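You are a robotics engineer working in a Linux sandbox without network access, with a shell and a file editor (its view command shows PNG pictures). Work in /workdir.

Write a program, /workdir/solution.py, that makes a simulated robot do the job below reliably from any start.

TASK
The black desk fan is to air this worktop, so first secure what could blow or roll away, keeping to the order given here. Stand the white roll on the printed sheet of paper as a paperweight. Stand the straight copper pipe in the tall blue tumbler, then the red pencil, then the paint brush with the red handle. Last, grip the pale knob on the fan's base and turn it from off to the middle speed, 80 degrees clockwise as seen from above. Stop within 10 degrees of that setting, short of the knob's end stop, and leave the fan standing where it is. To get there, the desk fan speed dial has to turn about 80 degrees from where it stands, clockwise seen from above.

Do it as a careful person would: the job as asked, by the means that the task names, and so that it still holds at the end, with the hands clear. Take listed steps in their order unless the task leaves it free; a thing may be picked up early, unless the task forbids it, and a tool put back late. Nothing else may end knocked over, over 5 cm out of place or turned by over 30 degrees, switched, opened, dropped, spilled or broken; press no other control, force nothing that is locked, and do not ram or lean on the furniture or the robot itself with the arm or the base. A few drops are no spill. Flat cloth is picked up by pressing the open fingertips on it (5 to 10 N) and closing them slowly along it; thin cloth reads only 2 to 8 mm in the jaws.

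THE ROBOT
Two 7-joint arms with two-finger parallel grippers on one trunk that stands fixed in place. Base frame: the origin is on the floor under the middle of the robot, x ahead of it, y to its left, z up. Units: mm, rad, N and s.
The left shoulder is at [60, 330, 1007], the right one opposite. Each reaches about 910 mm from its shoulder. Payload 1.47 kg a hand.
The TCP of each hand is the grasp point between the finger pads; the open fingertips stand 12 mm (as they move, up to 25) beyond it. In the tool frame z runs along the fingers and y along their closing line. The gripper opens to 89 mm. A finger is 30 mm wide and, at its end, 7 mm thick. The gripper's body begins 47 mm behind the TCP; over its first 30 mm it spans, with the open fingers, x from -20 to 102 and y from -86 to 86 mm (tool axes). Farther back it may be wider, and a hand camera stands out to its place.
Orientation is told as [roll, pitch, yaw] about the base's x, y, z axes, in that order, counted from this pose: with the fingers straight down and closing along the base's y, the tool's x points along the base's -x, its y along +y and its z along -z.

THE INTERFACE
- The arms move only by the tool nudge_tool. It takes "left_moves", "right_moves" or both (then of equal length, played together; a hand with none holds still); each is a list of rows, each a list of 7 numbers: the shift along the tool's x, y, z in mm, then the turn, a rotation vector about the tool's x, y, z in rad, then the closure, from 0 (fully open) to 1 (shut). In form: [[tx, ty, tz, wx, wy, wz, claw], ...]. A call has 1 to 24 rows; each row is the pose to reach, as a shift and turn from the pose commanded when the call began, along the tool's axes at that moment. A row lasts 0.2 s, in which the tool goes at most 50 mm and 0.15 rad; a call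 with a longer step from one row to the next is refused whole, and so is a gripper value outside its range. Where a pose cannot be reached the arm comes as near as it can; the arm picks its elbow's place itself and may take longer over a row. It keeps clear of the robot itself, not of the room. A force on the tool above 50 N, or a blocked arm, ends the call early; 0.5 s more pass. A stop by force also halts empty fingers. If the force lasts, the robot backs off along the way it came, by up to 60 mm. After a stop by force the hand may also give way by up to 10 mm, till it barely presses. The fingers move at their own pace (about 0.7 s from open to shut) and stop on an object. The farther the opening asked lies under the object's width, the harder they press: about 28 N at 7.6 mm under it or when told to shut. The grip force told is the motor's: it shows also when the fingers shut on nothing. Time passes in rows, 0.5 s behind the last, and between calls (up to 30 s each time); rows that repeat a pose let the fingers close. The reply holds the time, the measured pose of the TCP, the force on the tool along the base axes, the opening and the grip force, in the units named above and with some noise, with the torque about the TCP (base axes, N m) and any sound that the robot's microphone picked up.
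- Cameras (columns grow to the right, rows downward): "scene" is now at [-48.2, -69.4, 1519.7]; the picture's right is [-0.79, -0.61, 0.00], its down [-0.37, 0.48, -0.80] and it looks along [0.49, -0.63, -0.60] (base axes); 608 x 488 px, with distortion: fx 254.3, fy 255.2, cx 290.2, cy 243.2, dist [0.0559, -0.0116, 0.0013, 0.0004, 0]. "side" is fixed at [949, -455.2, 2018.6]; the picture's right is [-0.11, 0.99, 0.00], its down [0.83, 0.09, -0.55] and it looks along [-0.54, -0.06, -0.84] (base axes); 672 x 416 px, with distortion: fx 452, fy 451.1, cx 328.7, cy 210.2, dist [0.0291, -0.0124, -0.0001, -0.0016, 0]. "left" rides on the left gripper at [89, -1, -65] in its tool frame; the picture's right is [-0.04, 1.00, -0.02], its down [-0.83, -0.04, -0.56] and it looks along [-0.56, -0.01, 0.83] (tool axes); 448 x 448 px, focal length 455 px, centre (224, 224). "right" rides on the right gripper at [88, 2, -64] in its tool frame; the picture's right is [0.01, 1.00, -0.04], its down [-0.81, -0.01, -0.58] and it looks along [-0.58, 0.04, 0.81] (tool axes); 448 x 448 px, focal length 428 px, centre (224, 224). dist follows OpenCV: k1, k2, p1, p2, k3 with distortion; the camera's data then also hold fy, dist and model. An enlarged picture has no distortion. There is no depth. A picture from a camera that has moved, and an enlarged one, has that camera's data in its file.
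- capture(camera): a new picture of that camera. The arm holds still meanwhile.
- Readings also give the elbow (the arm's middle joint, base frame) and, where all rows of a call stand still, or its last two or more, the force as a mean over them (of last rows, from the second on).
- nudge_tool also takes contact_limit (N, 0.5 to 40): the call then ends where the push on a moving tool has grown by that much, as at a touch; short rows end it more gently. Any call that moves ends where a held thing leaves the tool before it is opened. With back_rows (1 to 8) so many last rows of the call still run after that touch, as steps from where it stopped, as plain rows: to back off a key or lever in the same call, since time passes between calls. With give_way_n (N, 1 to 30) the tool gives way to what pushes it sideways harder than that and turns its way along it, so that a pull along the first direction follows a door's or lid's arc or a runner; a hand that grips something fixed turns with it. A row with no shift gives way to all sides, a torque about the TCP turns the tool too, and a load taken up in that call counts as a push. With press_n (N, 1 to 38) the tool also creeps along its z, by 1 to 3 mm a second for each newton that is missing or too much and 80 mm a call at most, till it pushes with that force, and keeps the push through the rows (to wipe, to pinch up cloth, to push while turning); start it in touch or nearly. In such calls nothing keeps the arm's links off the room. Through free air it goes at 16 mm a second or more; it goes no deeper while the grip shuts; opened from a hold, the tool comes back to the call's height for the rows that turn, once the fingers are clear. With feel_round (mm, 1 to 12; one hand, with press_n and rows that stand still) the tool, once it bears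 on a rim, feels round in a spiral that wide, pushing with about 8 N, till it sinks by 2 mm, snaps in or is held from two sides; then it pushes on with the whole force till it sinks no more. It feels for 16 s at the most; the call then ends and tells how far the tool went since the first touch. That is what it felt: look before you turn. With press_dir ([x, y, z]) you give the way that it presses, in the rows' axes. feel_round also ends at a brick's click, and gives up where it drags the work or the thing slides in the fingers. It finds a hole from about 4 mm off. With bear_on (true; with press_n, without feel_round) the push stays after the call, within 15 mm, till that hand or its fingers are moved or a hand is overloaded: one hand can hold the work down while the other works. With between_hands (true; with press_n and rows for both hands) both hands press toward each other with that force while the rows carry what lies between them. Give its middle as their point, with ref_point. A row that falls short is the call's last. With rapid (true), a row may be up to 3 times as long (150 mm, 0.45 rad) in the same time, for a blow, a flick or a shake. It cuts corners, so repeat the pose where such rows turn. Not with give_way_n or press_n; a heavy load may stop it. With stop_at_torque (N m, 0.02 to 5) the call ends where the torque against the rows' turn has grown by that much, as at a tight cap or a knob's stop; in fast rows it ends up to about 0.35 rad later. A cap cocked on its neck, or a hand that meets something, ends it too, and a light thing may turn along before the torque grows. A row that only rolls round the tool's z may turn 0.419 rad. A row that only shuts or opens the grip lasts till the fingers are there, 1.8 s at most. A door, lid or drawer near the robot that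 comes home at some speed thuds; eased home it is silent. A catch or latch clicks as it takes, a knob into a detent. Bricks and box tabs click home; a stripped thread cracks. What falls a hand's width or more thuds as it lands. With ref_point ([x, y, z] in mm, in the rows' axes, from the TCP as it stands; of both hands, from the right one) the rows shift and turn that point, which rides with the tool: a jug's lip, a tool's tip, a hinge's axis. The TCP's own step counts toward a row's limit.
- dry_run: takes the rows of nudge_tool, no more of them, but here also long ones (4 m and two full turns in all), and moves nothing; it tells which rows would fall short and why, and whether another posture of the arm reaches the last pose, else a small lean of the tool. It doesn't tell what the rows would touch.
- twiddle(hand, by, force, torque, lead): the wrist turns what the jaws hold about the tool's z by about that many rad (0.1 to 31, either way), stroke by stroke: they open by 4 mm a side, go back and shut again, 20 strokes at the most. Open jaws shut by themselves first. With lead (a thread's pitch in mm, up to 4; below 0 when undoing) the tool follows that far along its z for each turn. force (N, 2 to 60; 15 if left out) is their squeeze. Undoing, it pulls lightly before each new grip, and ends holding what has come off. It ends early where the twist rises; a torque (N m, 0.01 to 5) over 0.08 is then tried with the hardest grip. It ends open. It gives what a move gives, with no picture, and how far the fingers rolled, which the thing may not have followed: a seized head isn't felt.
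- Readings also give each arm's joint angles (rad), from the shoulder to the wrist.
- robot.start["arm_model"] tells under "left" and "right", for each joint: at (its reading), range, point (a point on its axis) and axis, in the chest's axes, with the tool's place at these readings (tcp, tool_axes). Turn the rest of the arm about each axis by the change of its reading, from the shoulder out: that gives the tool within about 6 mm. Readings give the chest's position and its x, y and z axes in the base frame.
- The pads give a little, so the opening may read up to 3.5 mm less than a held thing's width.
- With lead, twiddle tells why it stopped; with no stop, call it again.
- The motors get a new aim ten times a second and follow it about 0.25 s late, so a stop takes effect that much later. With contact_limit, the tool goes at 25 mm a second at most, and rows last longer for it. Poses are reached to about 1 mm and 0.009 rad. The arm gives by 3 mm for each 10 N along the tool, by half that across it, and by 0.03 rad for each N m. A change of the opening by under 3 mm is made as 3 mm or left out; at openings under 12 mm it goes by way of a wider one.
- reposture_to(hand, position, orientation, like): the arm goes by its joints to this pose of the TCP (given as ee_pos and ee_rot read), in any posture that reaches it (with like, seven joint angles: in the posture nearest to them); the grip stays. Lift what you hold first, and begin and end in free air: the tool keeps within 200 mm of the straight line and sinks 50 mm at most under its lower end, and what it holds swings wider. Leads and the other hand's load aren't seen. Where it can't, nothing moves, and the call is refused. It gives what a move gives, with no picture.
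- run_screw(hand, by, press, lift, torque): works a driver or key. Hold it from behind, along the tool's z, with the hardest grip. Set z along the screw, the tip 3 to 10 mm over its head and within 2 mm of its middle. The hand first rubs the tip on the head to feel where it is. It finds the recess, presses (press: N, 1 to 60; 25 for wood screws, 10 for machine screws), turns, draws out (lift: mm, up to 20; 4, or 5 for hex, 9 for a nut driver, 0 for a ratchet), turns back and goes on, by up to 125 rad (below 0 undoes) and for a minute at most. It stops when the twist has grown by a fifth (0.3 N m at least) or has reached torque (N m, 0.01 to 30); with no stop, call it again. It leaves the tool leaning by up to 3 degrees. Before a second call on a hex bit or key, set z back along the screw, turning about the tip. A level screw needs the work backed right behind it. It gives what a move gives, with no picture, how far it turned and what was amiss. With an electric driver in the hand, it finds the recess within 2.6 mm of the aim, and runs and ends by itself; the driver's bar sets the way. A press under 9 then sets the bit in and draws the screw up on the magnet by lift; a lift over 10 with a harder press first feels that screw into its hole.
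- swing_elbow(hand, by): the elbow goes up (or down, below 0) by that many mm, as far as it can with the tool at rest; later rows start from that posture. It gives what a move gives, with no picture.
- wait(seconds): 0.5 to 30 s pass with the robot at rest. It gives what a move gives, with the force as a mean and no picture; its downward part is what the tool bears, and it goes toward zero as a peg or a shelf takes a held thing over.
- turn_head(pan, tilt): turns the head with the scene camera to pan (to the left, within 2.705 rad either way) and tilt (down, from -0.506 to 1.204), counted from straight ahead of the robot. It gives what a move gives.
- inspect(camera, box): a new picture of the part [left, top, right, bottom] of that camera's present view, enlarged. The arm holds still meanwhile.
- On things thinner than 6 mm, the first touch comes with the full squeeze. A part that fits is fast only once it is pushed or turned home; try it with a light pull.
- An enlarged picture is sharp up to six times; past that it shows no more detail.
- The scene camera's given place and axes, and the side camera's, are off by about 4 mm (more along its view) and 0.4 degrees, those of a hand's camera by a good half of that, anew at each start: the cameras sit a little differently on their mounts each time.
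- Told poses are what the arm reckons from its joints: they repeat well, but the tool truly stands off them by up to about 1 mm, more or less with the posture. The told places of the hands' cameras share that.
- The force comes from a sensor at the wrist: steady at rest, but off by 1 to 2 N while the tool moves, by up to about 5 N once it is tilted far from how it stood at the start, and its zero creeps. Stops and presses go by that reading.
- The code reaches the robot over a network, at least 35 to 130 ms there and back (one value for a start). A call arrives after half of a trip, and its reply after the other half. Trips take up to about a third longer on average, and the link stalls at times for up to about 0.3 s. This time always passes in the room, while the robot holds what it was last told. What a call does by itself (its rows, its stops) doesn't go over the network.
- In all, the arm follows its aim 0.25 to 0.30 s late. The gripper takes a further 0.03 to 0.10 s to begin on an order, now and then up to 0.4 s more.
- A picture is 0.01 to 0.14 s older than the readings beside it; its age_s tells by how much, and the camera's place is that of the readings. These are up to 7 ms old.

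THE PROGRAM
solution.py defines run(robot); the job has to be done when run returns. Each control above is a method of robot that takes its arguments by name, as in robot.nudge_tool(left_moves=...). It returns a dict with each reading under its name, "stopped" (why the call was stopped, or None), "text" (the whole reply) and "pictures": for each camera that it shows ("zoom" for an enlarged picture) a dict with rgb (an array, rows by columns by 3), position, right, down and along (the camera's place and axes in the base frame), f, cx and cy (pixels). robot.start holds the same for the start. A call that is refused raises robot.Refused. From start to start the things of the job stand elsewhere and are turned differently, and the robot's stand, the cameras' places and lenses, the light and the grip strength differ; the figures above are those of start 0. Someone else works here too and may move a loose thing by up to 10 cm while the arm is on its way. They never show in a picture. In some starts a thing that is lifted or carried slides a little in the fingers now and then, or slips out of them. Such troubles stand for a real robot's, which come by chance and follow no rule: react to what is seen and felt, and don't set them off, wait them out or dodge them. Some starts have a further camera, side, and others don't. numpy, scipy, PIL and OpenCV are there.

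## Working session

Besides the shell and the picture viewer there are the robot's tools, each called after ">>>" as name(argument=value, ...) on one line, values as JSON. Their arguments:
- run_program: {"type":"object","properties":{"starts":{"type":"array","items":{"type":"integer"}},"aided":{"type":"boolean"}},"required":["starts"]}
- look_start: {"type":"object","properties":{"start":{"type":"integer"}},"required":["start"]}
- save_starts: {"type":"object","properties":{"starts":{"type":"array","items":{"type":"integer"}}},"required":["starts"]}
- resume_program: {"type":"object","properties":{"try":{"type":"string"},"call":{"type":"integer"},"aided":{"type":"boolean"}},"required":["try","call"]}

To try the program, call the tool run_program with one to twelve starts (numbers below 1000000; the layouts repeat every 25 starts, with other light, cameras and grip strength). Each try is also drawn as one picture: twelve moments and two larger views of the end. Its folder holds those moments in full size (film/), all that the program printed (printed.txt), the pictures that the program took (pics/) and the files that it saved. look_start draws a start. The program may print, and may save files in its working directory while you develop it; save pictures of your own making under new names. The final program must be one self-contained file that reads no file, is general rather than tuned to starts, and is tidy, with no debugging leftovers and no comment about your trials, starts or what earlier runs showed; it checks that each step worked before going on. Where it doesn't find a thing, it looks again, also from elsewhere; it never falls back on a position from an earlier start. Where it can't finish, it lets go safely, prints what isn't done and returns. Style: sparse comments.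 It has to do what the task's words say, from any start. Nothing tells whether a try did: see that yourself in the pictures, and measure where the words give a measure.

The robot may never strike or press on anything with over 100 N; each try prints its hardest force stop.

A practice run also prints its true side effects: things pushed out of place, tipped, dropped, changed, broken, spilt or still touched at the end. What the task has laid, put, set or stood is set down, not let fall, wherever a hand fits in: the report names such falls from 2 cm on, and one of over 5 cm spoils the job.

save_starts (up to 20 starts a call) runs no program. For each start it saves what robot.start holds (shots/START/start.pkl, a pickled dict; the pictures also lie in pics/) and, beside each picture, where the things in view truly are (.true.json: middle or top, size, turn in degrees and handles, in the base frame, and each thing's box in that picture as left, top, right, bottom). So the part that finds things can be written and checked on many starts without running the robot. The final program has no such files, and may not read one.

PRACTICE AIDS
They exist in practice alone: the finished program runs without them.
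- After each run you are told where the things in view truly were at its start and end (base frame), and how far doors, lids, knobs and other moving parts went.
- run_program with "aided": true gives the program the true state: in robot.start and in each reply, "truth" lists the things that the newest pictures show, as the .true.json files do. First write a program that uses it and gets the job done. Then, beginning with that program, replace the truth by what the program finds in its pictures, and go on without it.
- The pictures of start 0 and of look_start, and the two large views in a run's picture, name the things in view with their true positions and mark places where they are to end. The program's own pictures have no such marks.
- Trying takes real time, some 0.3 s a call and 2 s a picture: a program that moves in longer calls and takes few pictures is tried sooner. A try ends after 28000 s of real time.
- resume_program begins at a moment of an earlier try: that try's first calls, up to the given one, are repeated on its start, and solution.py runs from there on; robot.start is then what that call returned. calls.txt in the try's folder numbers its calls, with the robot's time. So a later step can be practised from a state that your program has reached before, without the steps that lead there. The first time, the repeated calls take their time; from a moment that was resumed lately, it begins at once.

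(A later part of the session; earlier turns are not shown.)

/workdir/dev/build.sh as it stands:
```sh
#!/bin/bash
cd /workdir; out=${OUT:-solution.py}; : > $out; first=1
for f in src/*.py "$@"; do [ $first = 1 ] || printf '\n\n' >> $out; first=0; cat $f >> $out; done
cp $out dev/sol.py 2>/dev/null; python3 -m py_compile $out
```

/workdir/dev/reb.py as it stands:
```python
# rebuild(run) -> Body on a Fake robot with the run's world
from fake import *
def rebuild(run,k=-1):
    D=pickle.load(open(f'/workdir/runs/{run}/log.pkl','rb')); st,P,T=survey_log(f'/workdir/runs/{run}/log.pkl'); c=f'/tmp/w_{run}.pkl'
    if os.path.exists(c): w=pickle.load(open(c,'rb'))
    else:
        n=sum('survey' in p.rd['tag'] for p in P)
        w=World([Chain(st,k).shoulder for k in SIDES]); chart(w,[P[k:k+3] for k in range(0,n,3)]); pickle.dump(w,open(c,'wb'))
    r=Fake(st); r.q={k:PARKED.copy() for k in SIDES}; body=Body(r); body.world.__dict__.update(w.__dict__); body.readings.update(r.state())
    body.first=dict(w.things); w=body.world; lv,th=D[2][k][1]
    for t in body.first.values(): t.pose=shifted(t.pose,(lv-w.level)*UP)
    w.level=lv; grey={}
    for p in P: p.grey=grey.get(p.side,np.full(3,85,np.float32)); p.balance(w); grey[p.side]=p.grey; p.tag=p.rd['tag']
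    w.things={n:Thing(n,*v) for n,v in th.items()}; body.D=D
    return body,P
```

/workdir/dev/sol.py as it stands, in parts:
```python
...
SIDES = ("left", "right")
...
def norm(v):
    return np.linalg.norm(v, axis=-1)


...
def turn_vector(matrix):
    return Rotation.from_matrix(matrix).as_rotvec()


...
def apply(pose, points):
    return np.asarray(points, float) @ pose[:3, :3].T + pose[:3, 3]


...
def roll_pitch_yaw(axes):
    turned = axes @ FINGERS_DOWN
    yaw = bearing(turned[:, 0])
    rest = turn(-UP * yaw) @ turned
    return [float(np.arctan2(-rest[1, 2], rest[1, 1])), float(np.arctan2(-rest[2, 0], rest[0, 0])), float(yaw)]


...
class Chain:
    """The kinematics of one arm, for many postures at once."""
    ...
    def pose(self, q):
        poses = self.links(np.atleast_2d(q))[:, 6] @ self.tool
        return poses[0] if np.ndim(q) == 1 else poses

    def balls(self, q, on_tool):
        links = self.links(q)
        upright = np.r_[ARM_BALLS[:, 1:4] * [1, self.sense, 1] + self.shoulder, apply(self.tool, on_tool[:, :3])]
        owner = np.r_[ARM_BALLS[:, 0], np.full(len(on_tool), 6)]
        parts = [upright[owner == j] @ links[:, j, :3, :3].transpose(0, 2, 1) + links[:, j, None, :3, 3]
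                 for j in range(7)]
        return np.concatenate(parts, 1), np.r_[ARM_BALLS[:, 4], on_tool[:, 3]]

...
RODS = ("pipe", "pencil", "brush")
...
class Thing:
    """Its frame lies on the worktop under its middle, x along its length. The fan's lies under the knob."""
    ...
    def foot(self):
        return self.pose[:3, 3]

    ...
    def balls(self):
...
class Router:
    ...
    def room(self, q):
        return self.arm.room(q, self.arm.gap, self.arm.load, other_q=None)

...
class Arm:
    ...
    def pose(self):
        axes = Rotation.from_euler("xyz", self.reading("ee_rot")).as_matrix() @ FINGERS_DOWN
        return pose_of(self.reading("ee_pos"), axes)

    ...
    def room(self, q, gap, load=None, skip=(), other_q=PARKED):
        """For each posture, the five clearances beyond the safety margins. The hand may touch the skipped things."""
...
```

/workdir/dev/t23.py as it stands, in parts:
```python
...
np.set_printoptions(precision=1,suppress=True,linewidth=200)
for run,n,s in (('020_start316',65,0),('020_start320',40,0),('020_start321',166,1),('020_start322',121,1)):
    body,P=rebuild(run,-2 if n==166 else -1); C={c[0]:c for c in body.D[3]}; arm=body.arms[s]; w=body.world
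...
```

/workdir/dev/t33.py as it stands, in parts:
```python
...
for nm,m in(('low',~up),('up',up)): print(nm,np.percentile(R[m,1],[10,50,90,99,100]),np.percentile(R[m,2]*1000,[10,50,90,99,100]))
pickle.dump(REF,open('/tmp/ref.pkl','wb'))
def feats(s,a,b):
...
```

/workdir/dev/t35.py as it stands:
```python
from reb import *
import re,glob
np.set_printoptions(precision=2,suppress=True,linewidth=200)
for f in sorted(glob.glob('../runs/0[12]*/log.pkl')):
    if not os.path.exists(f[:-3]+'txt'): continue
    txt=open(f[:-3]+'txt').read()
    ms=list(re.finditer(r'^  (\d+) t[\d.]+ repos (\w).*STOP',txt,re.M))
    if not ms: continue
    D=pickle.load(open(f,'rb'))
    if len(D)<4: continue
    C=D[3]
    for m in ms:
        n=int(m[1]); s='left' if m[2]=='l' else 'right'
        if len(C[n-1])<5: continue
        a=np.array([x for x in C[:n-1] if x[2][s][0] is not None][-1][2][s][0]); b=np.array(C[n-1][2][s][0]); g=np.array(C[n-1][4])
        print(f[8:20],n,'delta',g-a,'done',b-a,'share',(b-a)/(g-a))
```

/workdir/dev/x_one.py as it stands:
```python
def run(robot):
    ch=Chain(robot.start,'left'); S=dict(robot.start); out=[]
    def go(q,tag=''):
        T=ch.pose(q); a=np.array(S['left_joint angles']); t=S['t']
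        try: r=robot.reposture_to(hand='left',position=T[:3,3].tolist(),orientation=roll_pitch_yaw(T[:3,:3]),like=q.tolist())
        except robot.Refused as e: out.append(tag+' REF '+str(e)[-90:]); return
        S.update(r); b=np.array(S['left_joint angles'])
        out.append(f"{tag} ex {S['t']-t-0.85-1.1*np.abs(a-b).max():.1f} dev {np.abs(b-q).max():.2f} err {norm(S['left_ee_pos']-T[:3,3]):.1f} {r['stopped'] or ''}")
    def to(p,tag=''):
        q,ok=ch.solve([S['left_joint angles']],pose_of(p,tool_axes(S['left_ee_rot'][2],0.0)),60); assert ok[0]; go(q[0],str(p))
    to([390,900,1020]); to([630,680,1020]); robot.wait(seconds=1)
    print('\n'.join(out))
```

```bash
cd /workdir/dev && cat > t36.py <<'E'
from reb import *
np.set_printoptions(precision=2,suppress=True,linewidth=200)
for run,n in(('020_start321',131),('024_start401',162)):
    body,P=rebuild(run,0); w=body.world; C=body.D[3]
    L=[l for l in open(f'../runs/{run}/log.txt')]; i=[k for k,l in enumerate(L) if l.startswith(f'  {n} t')][0]; print(''.join(l[:130].rstrip()+'\n' for l in L[i-4:i+1]))
    s='left' if ' repos l' in L[i] else 'right'; arm=body.arms[SIDES.index(s)]; ch=arm.chain
    a=np.array([x for x in C[:n-1] if x[2][s][0] is not None][-1][2][s][0]); b=np.array(C[n-1][2][s][0]); g=np.array(C[n-1][4])
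    ld=Thing(*C[n-1][3][0][1:]); print(a,b,g,{k:t.foot.round() for k,t in w.things.items()})
    for k in RODS: w.things.pop(k,None)
    print('stop',ch.pose(b)[:3,3].round(),ch.pose(b)[:3,2],'wrist',apply(ch.pose(b),[0,0,-247]).round(),'load',apply(ch.pose(b),ld.balls()[[0,-1],:3]).round().tolist())
    for q in np.linspace(a,g,9): T=ch.pose(q); print('   ',T[:3,3].round(),T[:3,2],apply(T,[0,0,-247]).round(),apply(T,ld.balls()[[0,-1],:3]).round().tolist(),arm.room(q[None],50,ld).round(), 'angle to stop',norm(turn_vector(T[:3,:3]@ch.pose(b)[:3,:3].T)).round(2))
E
python3 t36.py
```

```text
  128 t232.8 nudge l take>grasp>move [449.7 565.8 990.7] F [ 0.3  0.2 -0.2] M [-0.05, 0.06, 0.02] g 81.5
  129 t234.4 nudge l take>grasp>jaws [449.7 565.6 992.1] F [ 0.3  0.3 -0.1] M [-0.06, 0.04, 0.02] g 54.0
  130 t235.6 nudge l take>grasp>leaving_by [ 449.   566.5 1030.7] F [ 0.3  0.3 -0.8] M [-0.07, 0.08, 0.01] g 54.0
== grasp []  cpu0
  131 t238.2 repos l insert>swing [ 502.2  539.9 1116. ] F [ 1.5 -4.4  0.1] M [0.44, 0.2, -0.1] g 0.0 STOP stopped (left hand): th

[-0.5  -0.08 -0.05  1.94  0.    1.28  0.37] [-0.36  0.23  0.06  1.33 -0.27  1.78 -0.26] [-0.01 -0.49  0.13  1.88 -0.91  0.75 -1.46] {'roll': array([560., 844., 969.]), 'sheet': array([727., 513., 969.]), 'tumbler': array([513., 237., 969.]), 'pipe': array([236., 601., 969.]), 'pencil': array([374., 444., 969.]), 'brush': array([490., 627., 969.]), 'fan': array([782.,  67., 969.]), 'knob': array([ 782.,   67., 1007.])}
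stop [ 502.  542. 1115.] [-0.26  0.18 -0.95] wrist [ 565.  498. 1350.] load [[466.0, 541.0, 1111.0], [677.0, 562.0, 1058.0]]
    [ 450.  565. 1031.] [ 0. -0. -1.] [ 449.  566. 1278.] [[429.0, 539.0, 1018.0], [562.0, 711.0, 1017.0]] [[ 60.  83.  23. 149. 204.]] angle to stop 0.89
    [ 472.  560. 1065.] [ 0.07  0.15 -0.99] [ 456.  524. 1309.] [[445.0, 544.0, 1048.0], [627.0, 660.0, 1077.0]] [[103. 114.  53. 151. 195.]] angle to stop 0.61
    [ 495.  549. 1105.] [ 0.16  0.28 -0.95] [ 456.  479. 1339.] [[465.0, 547.0, 1086.0], [673.0, 588.0, 1133.0]] [[141. 152.  91. 152. 187.]] angle to stop 0.47
    [ 516.  531. 1150.] [ 0.27  0.4  -0.88] [ 450.  433. 1367.] [[487.0, 542.0, 1131.0], [697.0, 505.0, 1178.0]] [[139. 156. 136. 154. 179.]] angle to stop 0.59
    [ 534.  506. 1199.] [ 0.39  0.48 -0.79] [ 437.  388. 1393.] [[510.0, 529.0, 1184.0], [698.0, 421.0, 1212.0]] [[137. 145. 189. 155. 173.]] angle to stop 0.87
    [ 547.  474. 1250.] [ 0.52  0.53 -0.67] [ 418.  344. 1416.] [[531.0, 505.0, 1242.0], [680.0, 346.0, 1233.0]] [[134.  99. 244. 156. 168.]] angle to stop 1.19
    [ 553.  435. 1302.] [ 0.64  0.54 -0.54] [ 393.  301. 1436.] [[545.0, 470.0, 1304.0], [649.0, 288.0, 1245.0]] [[131.  94. 266. 156. 163.]] angle to stop 1.53
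    [ 550.  391. 1354.] [ 0.76  0.52 -0.4 ] [ 363.  262. 1452.] [[550.0, 425.0, 1367.0], [612.0, 249.0, 1253.0]] [[127.  99. 274. 156. 160.]] angle to stop 1.86
    [ 538.  343. 1405.] [ 0.85  0.47 -0.25] [ 328.  227. 1466.] [[544.0, 371.0, 1427.0], [574.0, 230.0, 1263.0]] [[123.  94. 284. 156. 158.]] angle to stop 2.18
  159 t283.7 nudge l take>grasp>move [560.2 598.4 959.3] F [-0.3  0.4 -0.5] M [-0.03, -0.05, -0.02] g 78.0
  160 t285.1 nudge l take>grasp>jaws [560.1 599.  959.7] F [ 0.   0.6 -0.6] M [-0.07, -0.06, -0.02] g 52.8
  161 t286.4 nudge l take>grasp>leaving_by [560.7 598.1 999. ] F [-0.1  0.4 -1.3] M [-0.06, 0.0, -0.02] g 52.8
== grasp []  cpu0
  162 t289.3 repos l insert>swing [ 592.   508.5 1147.9] F [-0.4  1.2 -1.2] M [-0.08, -0.07, -0.01] g 0.0 STOP stopped (left hand)

[-0.55  0.13  0.09  1.87 -0.12  0.89  0.37] [-0.16  0.34  0.01  1.13 -0.38  1.68 -0.84] [ 0.2  -0.42 -0.08  1.86 -0.91  0.9  -1.63] {'sheet': array([784., 496., 934.]), 'tumbler': array([566., 246., 934.]), 'pipe': array([317., 575., 934.]), 'pencil': array([453., 425., 934.]), 'brush': array([614., 646., 934.]), 'fan': array([809.,  66., 934.]), 'knob': array([809.,  66., 971.])}
stop [ 591.  508. 1149.] [-0.07  0.36 -0.93] wrist [ 608.  420. 1379.] load [[564.0, 529.0, 1150.0], [719.0, 439.0, 1046.0]]
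    [561. 598. 999.] [ 0.19  0.18 -0.97] [ 515.  554. 1238.] [[540.0, 577.0, 982.0], [688.0, 723.0, 982.0]] [[ 76. 146.  24. 156. 210.]] angle to stop 1.48
    [ 574.  574. 1041.] [ 0.23  0.27 -0.93] [ 516.  507. 1271.] [[547.0, 565.0, 1022.0], [736.0, 650.0, 1036.0]] [[121. 181.  64. 156. 204.]] angle to stop 1.14
    [ 584.  549. 1084.] [ 0.29  0.35 -0.89] [ 511.  462. 1304.] [[555.0, 552.0, 1066.0], [761.0, 567.0, 1080.0]] [[165. 167. 108. 156. 197.]] angle to stop 0.83
    [ 590.  522. 1128.] [ 0.37  0.42 -0.83] [ 500.  419. 1334.] [[563.0, 538.0, 1114.0], [764.0, 487.0, 1112.0]] [[179. 145. 156. 156. 188.]] angle to stop 0.6
    [ 592.  494. 1173.] [ 0.44  0.47 -0.77] [ 482.  379. 1362.] [[570.0, 520.0, 1165.0], [748.0, 416.0, 1135.0]] [[178. 140. 191. 156. 180.]] angle to stop 0.56
    [ 589.  467. 1219.] [ 0.53  0.5  -0.69] [ 459.  343. 1389.] [[575.0, 498.0, 1218.0], [717.0, 363.0, 1150.0]] [[175. 131. 206. 156. 173.]] angle to stop 0.72
    [ 582.  441. 1264.] [ 0.61  0.52 -0.6 ] [ 432.  312. 1413.] [[575.0, 473.0, 1271.0], [678.0, 330.0, 1162.0]] [[173. 100. 218. 156. 168.]] angle to stop 0.96
    [ 570.  416. 1308.] [ 0.68  0.52 -0.51] [ 401.  287. 1435.] [[571.0, 447.0, 1324.0], [636.0, 318.0, 1175.0]] [[169.  74. 231. 156. 165.]] angle to stop 1.24
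    [ 554.  395. 1352.] [ 0.75  0.51 -0.41] [ 368.  268. 1454.] [[561.0, 420.0, 1374.0], [597.0, 325.0, 1193.0]] [[165.  77. 250. 156. 163.]] angle to stop 1.52
```

```bash
cd /workdir/dev; grep -n -B4 -A3 "^  167 t" ../runs/023_start331/log.txt | cut -c1-170; python3 - <<'E'
import pickle,numpy as np
REF=pickle.load(open('/tmp/ref.pkl','rb'))
r=[r for r in REF if r[:2]==('023_start331',167)][0]
open('x_one.py','w').write(f'''SIDE={r[2]!r}; GOAL={r[4].tolist()}
def run(robot):
    ch=Chain(robot.start,SIDE); S=dict(robot.start); out=[]
    def go(q,tag=''):
        T=ch.pose(q); a=np.array(S[SIDE+'_joint angles']); t=S['t']
        try: r=robot.reposture_to(hand=SIDE,position=T[:3,3].tolist(),orientation=roll_pitch_yaw(T[:3,:3]),like=q.tolist())
        except robot.Refused as e: out.append(tag+' REF'); return False
        S.update(r); b=np.array(S[SIDE+'_joint angles'])
        out.append(f"{{tag}} ex {{S['t']-t-0.85-1.1*np.abs(a-b).max():.1f}} dev {{np.abs(b-q).max():.2f}} {{(r['stopped'] or '')[:50]}}"); return True
    a,b=np.array(S[SIDE+'_joint angles']),np.array(GOAL)
    for k in range(14):
        if go(b,'ab'): go(a,'ba')
    print(' | '.join(out))
''')
E
cd .. && dev/build.sh dev/x_one.py
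```

```text
216-  165 t296.9 repos r insert>swing [ 332.9 -773.3 1320.9] F [1.4 0.3 2.2] M [0.35, -0.01, -0.18] g 51.7  
217-   REFUSED insert>swing reposture_to was refused: it found no way there; nothing moved
218-  166 t298.4 repos r insert>swing>swing [ 283.3 -735.8 1321.9] F [1.5 0.4 2.1] M [0.39, -0.09, -0.18] g 51.7  
219-   REFUSED insert>swing>swing reposture_to was refused: it found no way there; nothing moved
220:  167 t299.5 repos r insert>swing>swing>swing [ 269.1 -712.3 1323.4] F [1.6 0.4 2.6] M [0.49, -0.13, -0.22] g 51.7  
221-  168 t300.5 repos r insert>swing>swing>swing [ 261.1 -684.1 1324.9] F [2.3 0.1 2.4] M [0.44, -0.17, -0.33] g 51.7  
222-  169 t305.9 nudge r insert>feel [ 262.7 -670.5 1219.9] F [2.  0.5 2.5] M [0.5, -0.16, -0.28] g 51.7  
223-  170 t310.6 nudge r insert>feel [ 262.7 -669.6 1126.8] F [1.4 0.8 2.9] M [0.49, -0.11, -0.27] g 51.7  
```

>>> resume_program(try="023_start331", call=166)

```text
start 331: the program ran to its end; ended at 299 s after 14 calls; force stops 0; side effects: brush is still touched; picture: runs/033_start331/film.png
truly, at the start (base frame, mm): masking film roll middle [692.0, -634.0, 970.0], turned -61.0 degrees; delivery note middle [447.0, -887.0, 922.0], its own corners [[481.0, -759.0, 922.0], [338.0, -813.0, 922.0], [413.0, -1015.0, 922.0], [556.0, -962.0, 922.0]], 100% lying open; copper pipe offcut middle [397.0, -577.0, 929.0], turned -53.0 degrees; tall tumbler middle [260.0, -686.0, 1015.0], turned 4.0 degrees; carpenters pencil middle [428.0, -453.0, 926.0], turned 7.0 degrees; paint brush middle [604.0, -694.0, 931.0], turned -43.0 degrees; desk fan speed dial middle [96.0, -872.0, 971.0], turned to 0.0 degrees (shut 0.0, open 120.0); drink shaker lid middle [655.0, -469.0, 1125.0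], turned 141.0 degrees
truly, at the end (base frame, mm): masking film roll middle [447.0, -887.0, 971.0], turned 148.0 degrees; delivery note middle [447.0, -887.0, 922.0], its own corners [[480.0, -759.0, 922.0], [337.0, -813.0, 922.0], [413.0, -1015.0, 922.0], [556.0, -962.0, 922.0]], 100% lying open; copper pipe offcut middle [274.0, -692.0, 988.0], turned 163.0 degrees; tall tumbler middle [260.0, -686.0, 1015.0], turned 4.0 degrees; carpenters pencil middle [253.0, -695.0, 986.0], turned 153.0 degrees; paint brush middle [281.0, -729.0, 1251.0], turned -95.0 degrees; desk fan speed dial middle [96.0, -872.0, 971.0], turned to 0.0 degrees (shut 0.0, open 120.0); desk fan vanes middle [94.0, -902.0, 1195.0], turned to 0.0 degrees (shut 0.0, open 180.0); desk fan middle [92.0, -944.0, 1127.0], turned 177.0 degrees
truly, parts that move: desk fan speed dial turns from 0 (shut) to 120 (open) degrees: 0 at the start, 0 to 0 on the way, 0 at the end; desk fan vanes turns from 0 (shut) to 180 (open) degrees: 0 at the start, 0 to 0 on the way, 0 at the end; shallow glass cupboard door turns from 0 (shut) to 100 (open) degrees: 18.2 at the start, 18.2 to 18.2 on the way, 18.2 at the end
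ab REF | ab REF | ab REF | ab REF | ab REF | ab REF | ab REF | ab REF | ab REF | ab REF | ab REF | ab REF | ab REF | ab REF
```

```bash
cd /workdir && dev/build.sh dev/x_log.py && wc -l src/*.py && cat src/a_geometry.py src/b_body.py src/c_world.py
```

```text
  124 src/a_geometry.py
  106 src/b_body.py
  168 src/c_world.py
  359 src/d_motion.py
   28 src/e_stereo.py
  296 src/f_vision.py
  242 src/g_plan.py
  159 src/h_look.py
  260 src/i_job.py
 1742 total
"""Weigh the sheet down, stand pipe, pencil and brush in the tumbler, then set the fan's knob.

Lengths are in mm, angles in rad; poses are 4 x 4 matrices in the base frame.
"""
from contextlib import contextmanager, suppress
from dataclasses import dataclass, replace
from functools import partial
from itertools import product

import cv2
import numpy as np
from scipy import ndimage
from scipy.optimize import least_squares
from scipy.spatial.transform import Rotation

SIDES = ("left", "right")
FULL_GAP = 89.0
UP = np.array([0.0, 0.0, 1.0])
FINGERS_DOWN = np.diag([-1.0, 1.0, -1.0])
rad = np.radians


class Trouble(Exception):
    """A step did not work out."""


class NoWay(Trouble):
    """An arm cannot get where it should."""


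class Missing(Trouble):
    """A thing was not found."""


class Refusal(Trouble):
    """The robot refused a call."""


# ---------------------------------------------------------------- geometry

def norm(v):
    return np.linalg.norm(v, axis=-1)


def unit(v):
    v = np.asarray(v, float)
    return v / np.maximum(norm(v), 1e-12)[..., None]


def turn(vector):
    return Rotation.from_rotvec(vector).as_matrix()


def turn_vector(matrix):
    return Rotation.from_matrix(matrix).as_rotvec()


def heading(angle):
    return np.stack([np.cos(angle), np.sin(angle), np.zeros_like(angle, float)], -1)


def bearing(v):
    return np.arctan2(v[..., 1], v[..., 0])


def wrapped(angle, period=2 * np.pi):
    return (angle + period / 2) % period - period / 2


def pose_of(position, axes=np.eye(3)):
    pose = np.eye(4)
    pose[:3, :3], pose[:3, 3] = axes, position
    return pose


def apply(pose, points):
    return np.asarray(points, float) @ pose[:3, :3].T + pose[:3, 3]


def shifted(pose, by):
    return pose_of(by) @ pose


def turned_about(pose, point, vector):
    axes = turn(vector)
    return pose_of(point - axes @ point, axes) @ pose


def between(a, b, steps):
    twist = turn_vector(b[:3, :3] @ a[:3, :3].T)
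    return [pose_of(a[:3, 3] + (b[:3, 3] - a[:3, 3]) * k, turn(twist * k) @ a[:3, :3])
            for k in np.arange(1, steps + 1) / steps]


def tool_axes(azimuth, tilt, camera_up=False):
    """The fingers lean by tilt from straight down toward azimuth and close on a level line."""
    axes = turn(UP * azimuth) @ turn([0, -tilt, 0]) @ FINGERS_DOWN
    return axes @ np.diag([-1.0, -1.0, 1.0]) if camera_up else axes


def camera_pose(eye, target, roll=0.0):
    along = unit(target - eye)
    right = unit(np.cross(along, UP))
    return pose_of(eye, np.c_[right, np.cross(along, right), along] @ turn(UP * roll))


def roll_pitch_yaw(axes):
    turned = axes @ FINGERS_DOWN
    yaw = bearing(turned[:, 0])
    rest = turn(-UP * yaw) @ turned
    return [float(np.arctan2(-rest[1, 2], rest[1, 1])), float(np.arctan2(-rest[2, 0], rest[0, 0])), float(yaw)]


def knuckle_angle(gap):
    return np.arcsin((gap / 2 - 9) / 55)


def tip_length(gap):
    return 55 * np.cos(knuckle_angle(gap)) - 30


def box_distance(*outside):
    """Signed distance to a box, from how far a point lies outside it along each axis."""
    return np.sqrt(sum(np.maximum(d, 0) ** 2 for d in outside)) + np.minimum(np.maximum.reduce(outside), 0)
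# ---------------------------------------------------------------- the robot's body

# Balls (link, x, y, z, radius) round the upright right arm, from its shoulder; the left is its mirror image.
ARM_BALLS = np.array([
    [0, 0, 0, -160, 58], [0, 0, 0, -80, 56], [0, 0, 0, 0, 62],
    [1, 0, 80, 0, 58], [1, 0, 82, 60, 56], [1, 0, 75, 115, 56], [1, 0, 0, 110, 56], [1, 0, 0, 170, 52],
    [2, 10, 0, 225, 52], [2, 52, 25, 293, 54], [2, 52, -25, 293, 52],
    [3, 52, -75, 293, 52], [3, 15, -80, 338, 48], [3, -25, -70, 385, 52], [3, -25, 0, 385, 52], [3, -25, 0, 440, 48],
    [4, -25, 0, 490, 48], [4, -25, -45, 540, 42], [4, -25, -68, 590, 40], [4, -25, -62, 635, 45],
    [5, -25, 20, 635, 49], [5, -25, -20, 635, 45], [5, -65, 0, 630, 48], [5, -101, 0, 628, 48], [5, -101, 0, 675, 44],
], float)
TRUNK_BALLS = np.array([[-105, 0, z, 50] for z in range(800, 1450, 70)] + [[-105, 0, 1540, 135]], float)
ELBOW_BALLS = range(8, 20)
FINGER_BALLS = 16


def hand_balls(gap, camera):
    """Balls (x, y, z, radius) round the hand in the tool frame; those of the fingers come last."""
    half, tip, angle = gap / 2, tip_length(gap), knuckle_angle(gap) + 0.455
    middle = [[0, 0, -170, 44], [-40, 0, -114, 22], [-40, 0, -97, 22], [60, 0, -112, 14],
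              [*apply(camera, [0, 0, -16]), 21]]
    paired = [[0, 45, -168, 14], [0, 12, -140, 40], [0, 22, -105, 36], [0, 28, -72, 29],
              [0, 35 + 47 * np.sin(angle), -91 + 47 * np.cos(angle), 12],
              [0, half + 26, tip - 63, 12], [0, half + 11, tip - 48, 11],
              [0, half + 7, tip - 32, 9], [0, half + 7, tip - 18, 9]]
    paired += [[x, half + 3.5, tip - back, 4] for x in (-12, 12) for back in (4, 20, 37)]
    return np.array(middle + [[x, s * y, z, r] for x, y, z, r in paired for s in (-1, 1)])


def ball_gaps(a, a_radii, b, b_radii):
    squares = (a ** 2).sum(-1)[..., None] + (b ** 2).sum(-1)[..., None, :] - 2 * a @ np.swapaxes(b, -1, -2)
    return (np.sqrt(np.maximum(squares, 0)) - a_radii[:, None] - b_radii).min((-1, -2))


class Chain:
    """The kinematics of one arm, for many postures at once."""

    def __init__(self, start, side):
        model = start["arm_model"][side]
        chest = pose_of(start["chest position"], np.array(start["chest axes"]).T)
        self.low, self.high = np.array(model["range"]).T
        self.points = apply(chest, model["point"])
        self.axes = unit(np.array(model["axis"]) @ chest[:3, :3].T)
        upright = self.links(-np.array([model["at"]]))[0]
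        self.tool = upright[6] @ chest @ pose_of(model["tcp"], turn(turn_vector(np.array(model["tool_axes"]).T)))
        self.points = np.array([apply(link, p) for link, p in zip(upright, self.points)])
        self.axes = np.array([link[:3, :3] @ a for link, a in zip(upright, self.axes)])
        self.shoulder = self.points[1]
        self.sense = np.sign(self.axes[0, 2])

    def links(self, q):
        links = np.zeros((len(q), 7, 4, 4))
        axes = turn((q[:, :, None] * self.axes).reshape(-1, 3)).reshape(-1, 7, 3, 3)
        links[..., :3, :3], links[..., 3, 3] = axes, 1
        links[..., :3, 3] = self.points - (axes @ self.points[:, :, None])[..., 0]
        for j in range(1, 7):
            links[:, j] = links[:, j - 1] @ links[:, j]
        return links

    def pose(self, q):
        poses = self.links(np.atleast_2d(q))[:, 6] @ self.tool
        return poses[0] if np.ndim(q) == 1 else poses

    def balls(self, q, on_tool):
        links = self.links(q)
        upright = np.r_[ARM_BALLS[:, 1:4] * [1, self.sense, 1] + self.shoulder, apply(self.tool, on_tool[:, :3])]
        owner = np.r_[ARM_BALLS[:, 0], np.full(len(on_tool), 6)]
        parts = [upright[owner == j] @ links[:, j, :3, :3].transpose(0, 2, 1) + links[:, j, None, :3, 3]
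                 for j in range(7)]
        return np.concatenate(parts, 1), np.r_[ARM_BALLS[:, 4], on_tool[:, 3]]

    def step(self, q, goals):
        links = self.links(q)
        tool = links[:, 6] @ self.tool
        axes = (links[..., :3, :3] @ self.axes[:, :, None])[..., 0]
        points = (links[..., :3, :3] @ self.points[:, :, None])[..., 0] + links[..., :3, 3]
        rates = np.concatenate([np.cross(axes, tool[:, None, :3, 3] - points) / 300, axes], 2)
        miss = np.c_[(goals[:, :3, 3] - tool[:, :3, 3]) / 300,
                     turn_vector(goals[:, :3, :3] @ tool[:, :3, :3].transpose(0, 2, 1))]
        change = (rates @ np.linalg.solve(rates.transpose(0, 2, 1) @ rates + 4e-4 * np.eye(6), miss[..., None]))[..., 0]
        change /= np.maximum(1, np.abs(change).max(1, keepdims=True) / 0.5)
        return np.clip(q + change, self.low + 0.04, self.high - 0.04), norm(miss) * 300

    def solve(self, q, goals, rounds=30):
        """Postures near q that reach the goals, and which of them do."""
        q, miss = np.array(q, float), np.full(len(q), np.inf)
        goals = np.broadcast_to(goals, (len(q), 4, 4))
        for _ in range(rounds):
            todo = miss > 0.3
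            if not todo.any():
                break
            q[todo], miss[todo] = self.step(q[todo], goals[todo])
        return q, miss < 1.0

    def guesses(self, goals, rng):
        wrist = goals[:, :3, 3] - 240 * goals[:, :3, 2] - self.shoulder
        q = rng.uniform([-0.5, 0, -0.9, 0.9, -2.8, -0.8, -2.8], [0.5, 1.1, 0.9, 1.9, 2.8, 1.6, 2.8], (len(goals), 7))
        cramped = norm(wrist[:, :2]) < 250
        q[cramped, :4] = rng.uniform([-2.5, -1.2, -2.5, 1.8], [2.5, 1.6, 2.5, 2.9], (cramped.sum(), 4))
        q[:, 0] = wrapped(q[:, 0] + self.sense * bearing(wrist))
        return q

    def strain(self, q):
        """A cost for nearing a joint's limit or full stretch."""
        spare = np.minimum(q - self.low, self.high - q)
        return (np.maximum(0, 1 - spare / 0.35) ** 2).sum(-1) * 2 + np.maximum(0, 1 - (q[..., 3] - 0.5) / 0.35) ** 2
# ---------------------------------------------------------------- what is known of the worktop

ROUND = ("roll", "tumbler")
RODS = ("pipe", "pencil", "brush")
USUAL_SIZE = {"roll": [71, 71, 96], "sheet": [208, 147, 0.5], "tumbler": [73, 73, 180],
              "pipe": [120, 14, 14], "pencil": [126, 13, 7], "brush": [220, 51, 17]}
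TUMBLER_WALL = 3.5
KNOB_SHARE = 0.081


@dataclass
class Thing:
    """Its frame lies on the worktop under its middle, x along its length. The fan's lies under the knob."""
    name: str
    pose: np.ndarray
    size: np.ndarray

    @property
    def foot(self):
        return self.pose[:3, 3]

    @property
    def middle(self):
        return apply(self.pose, [0, 0, self.size[2] / 2])

    @property
    def yaw(self):
        return bearing(self.pose[:3, 0])

    @property
    def upright(self):
        return self.pose[2, 2] > 0.9

    def at(self, foot, yaw):
        return replace(self, pose=pose_of(foot, turn(UP * yaw)))

    def corners(self):
        if self.name in ROUND:
            ring = heading(np.linspace(0, 2 * np.pi, 40, endpoint=False)) / 2
        else:
            ring = np.array([[-1, -1, 0], [1, -1, 0], [1, 1, 0], [-1, 1, 0]]) / 2
        return apply(self.pose, np.r_[ring, ring + UP] * self.size)

    def footprint(self):
        return apply(self.pose, [[x, y, 0] for x, y in product(np.linspace(-0.5, 0.5, 7), (-0.4, 0.4))] * self.size)

    def balls(self):
        length, width, height = self.size
        if self.name in ROUND:
            centres = np.array(list(product((-0.2, 0.2), (-0.2, 0.2), (0.25, 0.5, 0.8)))) * self.size
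            radii = np.full(len(centres), height / 4)
        else:
            radii = np.linspace(width / 2, height * 0.7, 8)
            centres = [[x, 0, height / 2] for x in np.linspace(radii[0] / 2 - length / 2, length / 2 - 6, 8)]
        return np.c_[apply(self.pose, centres), radii]

    def distance(self, points):
        x, y, z = np.moveaxis((points - self.foot) @ self.pose[:3, :3], -1, 0)
        length, width, height = self.size
        if self.name == "fan":
            return fan_distance(x / height, y / height, z / height) * height
        if self.name == "knob":
            return box_distance(np.hypot(x, y) - 1.1 * width, z - height)
        if self.name == "tumbler":
            return box_distance(np.abs(np.hypot(x, y) - (width - TUMBLER_WALL) / 2) - TUMBLER_WALL / 2, z - height)
        if self.name == "roll":
            return box_distance(np.hypot(x, y) - width / 2, np.abs(z - height / 2) - height / 2)
        return box_distance(np.abs(x) - length / 2, np.abs(y) - width / 2, z - height)


def fan_distance(x, y, z):
    """Distance to base, column, motor and guard in units of the fan's height; the fan faces along x."""
    off_axis = np.hypot(y, z - 0.665)
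    return np.minimum.reduce([
        box_distance(np.hypot(x + 0.16, y) - 0.26, z - 0.04),
        box_distance(np.hypot(x + 0.15, y) - 0.055, z - 0.6),
        box_distance(off_axis - 0.15, np.abs(x + 0.3) - 0.15),
        box_distance(off_axis - 0.335, np.abs(x + 0.07) - 0.02),
        box_distance(off_axis - 0.215, np.abs(x + 0.07)) - 0.11])


def knob_of(fan):
    """The knob's frame lies on its pedestal, x along its ridge."""
    width = KNOB_SHARE * fan.size[2]
    return Thing("knob", shifted(fan.pose, 1.13 * width * UP), width * np.array([1, 1, 0.81]))


class Worktop:
    """A grid over the worktop: its extent, where it is bare, and the other things that stand on it."""
    CELL = 10.0

    def __init__(self, level, points, plain):
        self.origin = np.r_[points[:, :2].min(0) - 150, level]
        cells = np.round(self.cells(points)).astype(int)
        shape, flat = tuple(cells.max(0)[:2] + 15), np.abs(points[:, 2] - level) < 30

        def count(chosen):
            index = np.ravel_multi_index(cells[chosen, :2].T, shape)
            return np.bincount(index, minlength=np.prod(shape)).reshape(shape)

        heights = np.zeros(shape)
        np.maximum.at(heights, tuple(cells[:, :2].T), points[:, 2] - level)
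        heights = ndimage.grey_opening(heights, 3)
        self.heights = heights * (heights > 50)
        self.seen = ndimage.binary_opening(ndimage.binary_closing(count(flat) > 0), iterations=2)
        self.littered = count(flat & ~plain) > 0.3 * count(flat)
        extent = ndimage.binary_fill_holes(ndimage.binary_closing(self.seen | (self.heights > 0), iterations=6))
        self.inland = (ndimage.distance_transform_edt(extent) - ndimage.distance_transform_edt(~extent)) * self.CELL
        self.points = np.dstack([*np.indices(shape), np.zeros(shape)]) * self.CELL + self.origin
        self.free = self.bare = None
        self.discount([])

    def cells(self, points):
        return (points - self.origin) / self.CELL

    def discount(self, things):
        """Take out what belongs to things that have a model of their own."""
        for thing in things:
            self.littered[thing.distance(self.points) < 25] = False
            if thing.name == "fan":
                self.heights[thing.distance(self.points + self.heights[..., None] * UP) < 60] = 0
            elif thing.name in ROUND:
                self.heights[(thing.distance(self.points) < 35) & (self.heights < thing.size[2] + 50)] = 0
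        empty = (np.arange(50) * self.CELL > self.heights[..., None]) | (self.heights[..., None] == 0)
        self.free = (ndimage.distance_transform_edt(empty) - 0.5) * self.CELL
        self.bare = ndimage.distance_transform_edt(self.seen & ~self.littered & (self.heights == 0)) * self.CELL

    def sample(self, grid, points, beyond=0.0):
        cells = np.moveaxis(self.cells(np.atleast_2d(points)), -1, 0)[:grid.ndim]
        return ndimage.map_coordinates(grid, cells, float, order=1, cval=beyond).reshape(points.shape[:-1])


class World:
    def __init__(self, shoulders):
        self.shoulders = shoulders
        self.level = None
        self.things = {}
        self.leads = {}
        self.doubted = []
        self.worktop = None

    @contextmanager
    def keeping_off(self, thing, growth):
        self.things["berth"] = Thing("block", thing.pose, thing.size + growth)
        try:
            yield
        finally:
            del self.things["berth"]

    def reach(self, points):
        return np.minimum(*[norm(points - shoulder) for shoulder in self.shoulders])

    def inland(self, points):
        """How far each point lies within the worktop's edge."""
        return self.worktop.sample(self.worktop.inland, points, -500.0)

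    def distance(self, points, skip=()):
        distances = [thing.distance(points) for name, thing in self.things.items() if name not in (*skip, "sheet")]
        return np.minimum.reduce(distances + [self.worktop.sample(self.worktop.free, points, 500.0)])

    def spare(self, points, skip=()):
        """How much bare worktop there is round each point."""
        distances = [thing.distance(points) for name, thing in self.things.items() if name not in skip]
        return np.minimum.reduce(distances + [self.worktop.sample(self.worktop.bare, points)])

    def spots(self, radius, skip=()):
        points = self.worktop.points.reshape(-1, 3) * [1, 1, 0] + self.level * UP
        return points[self.spare(points, skip) > radius]
```

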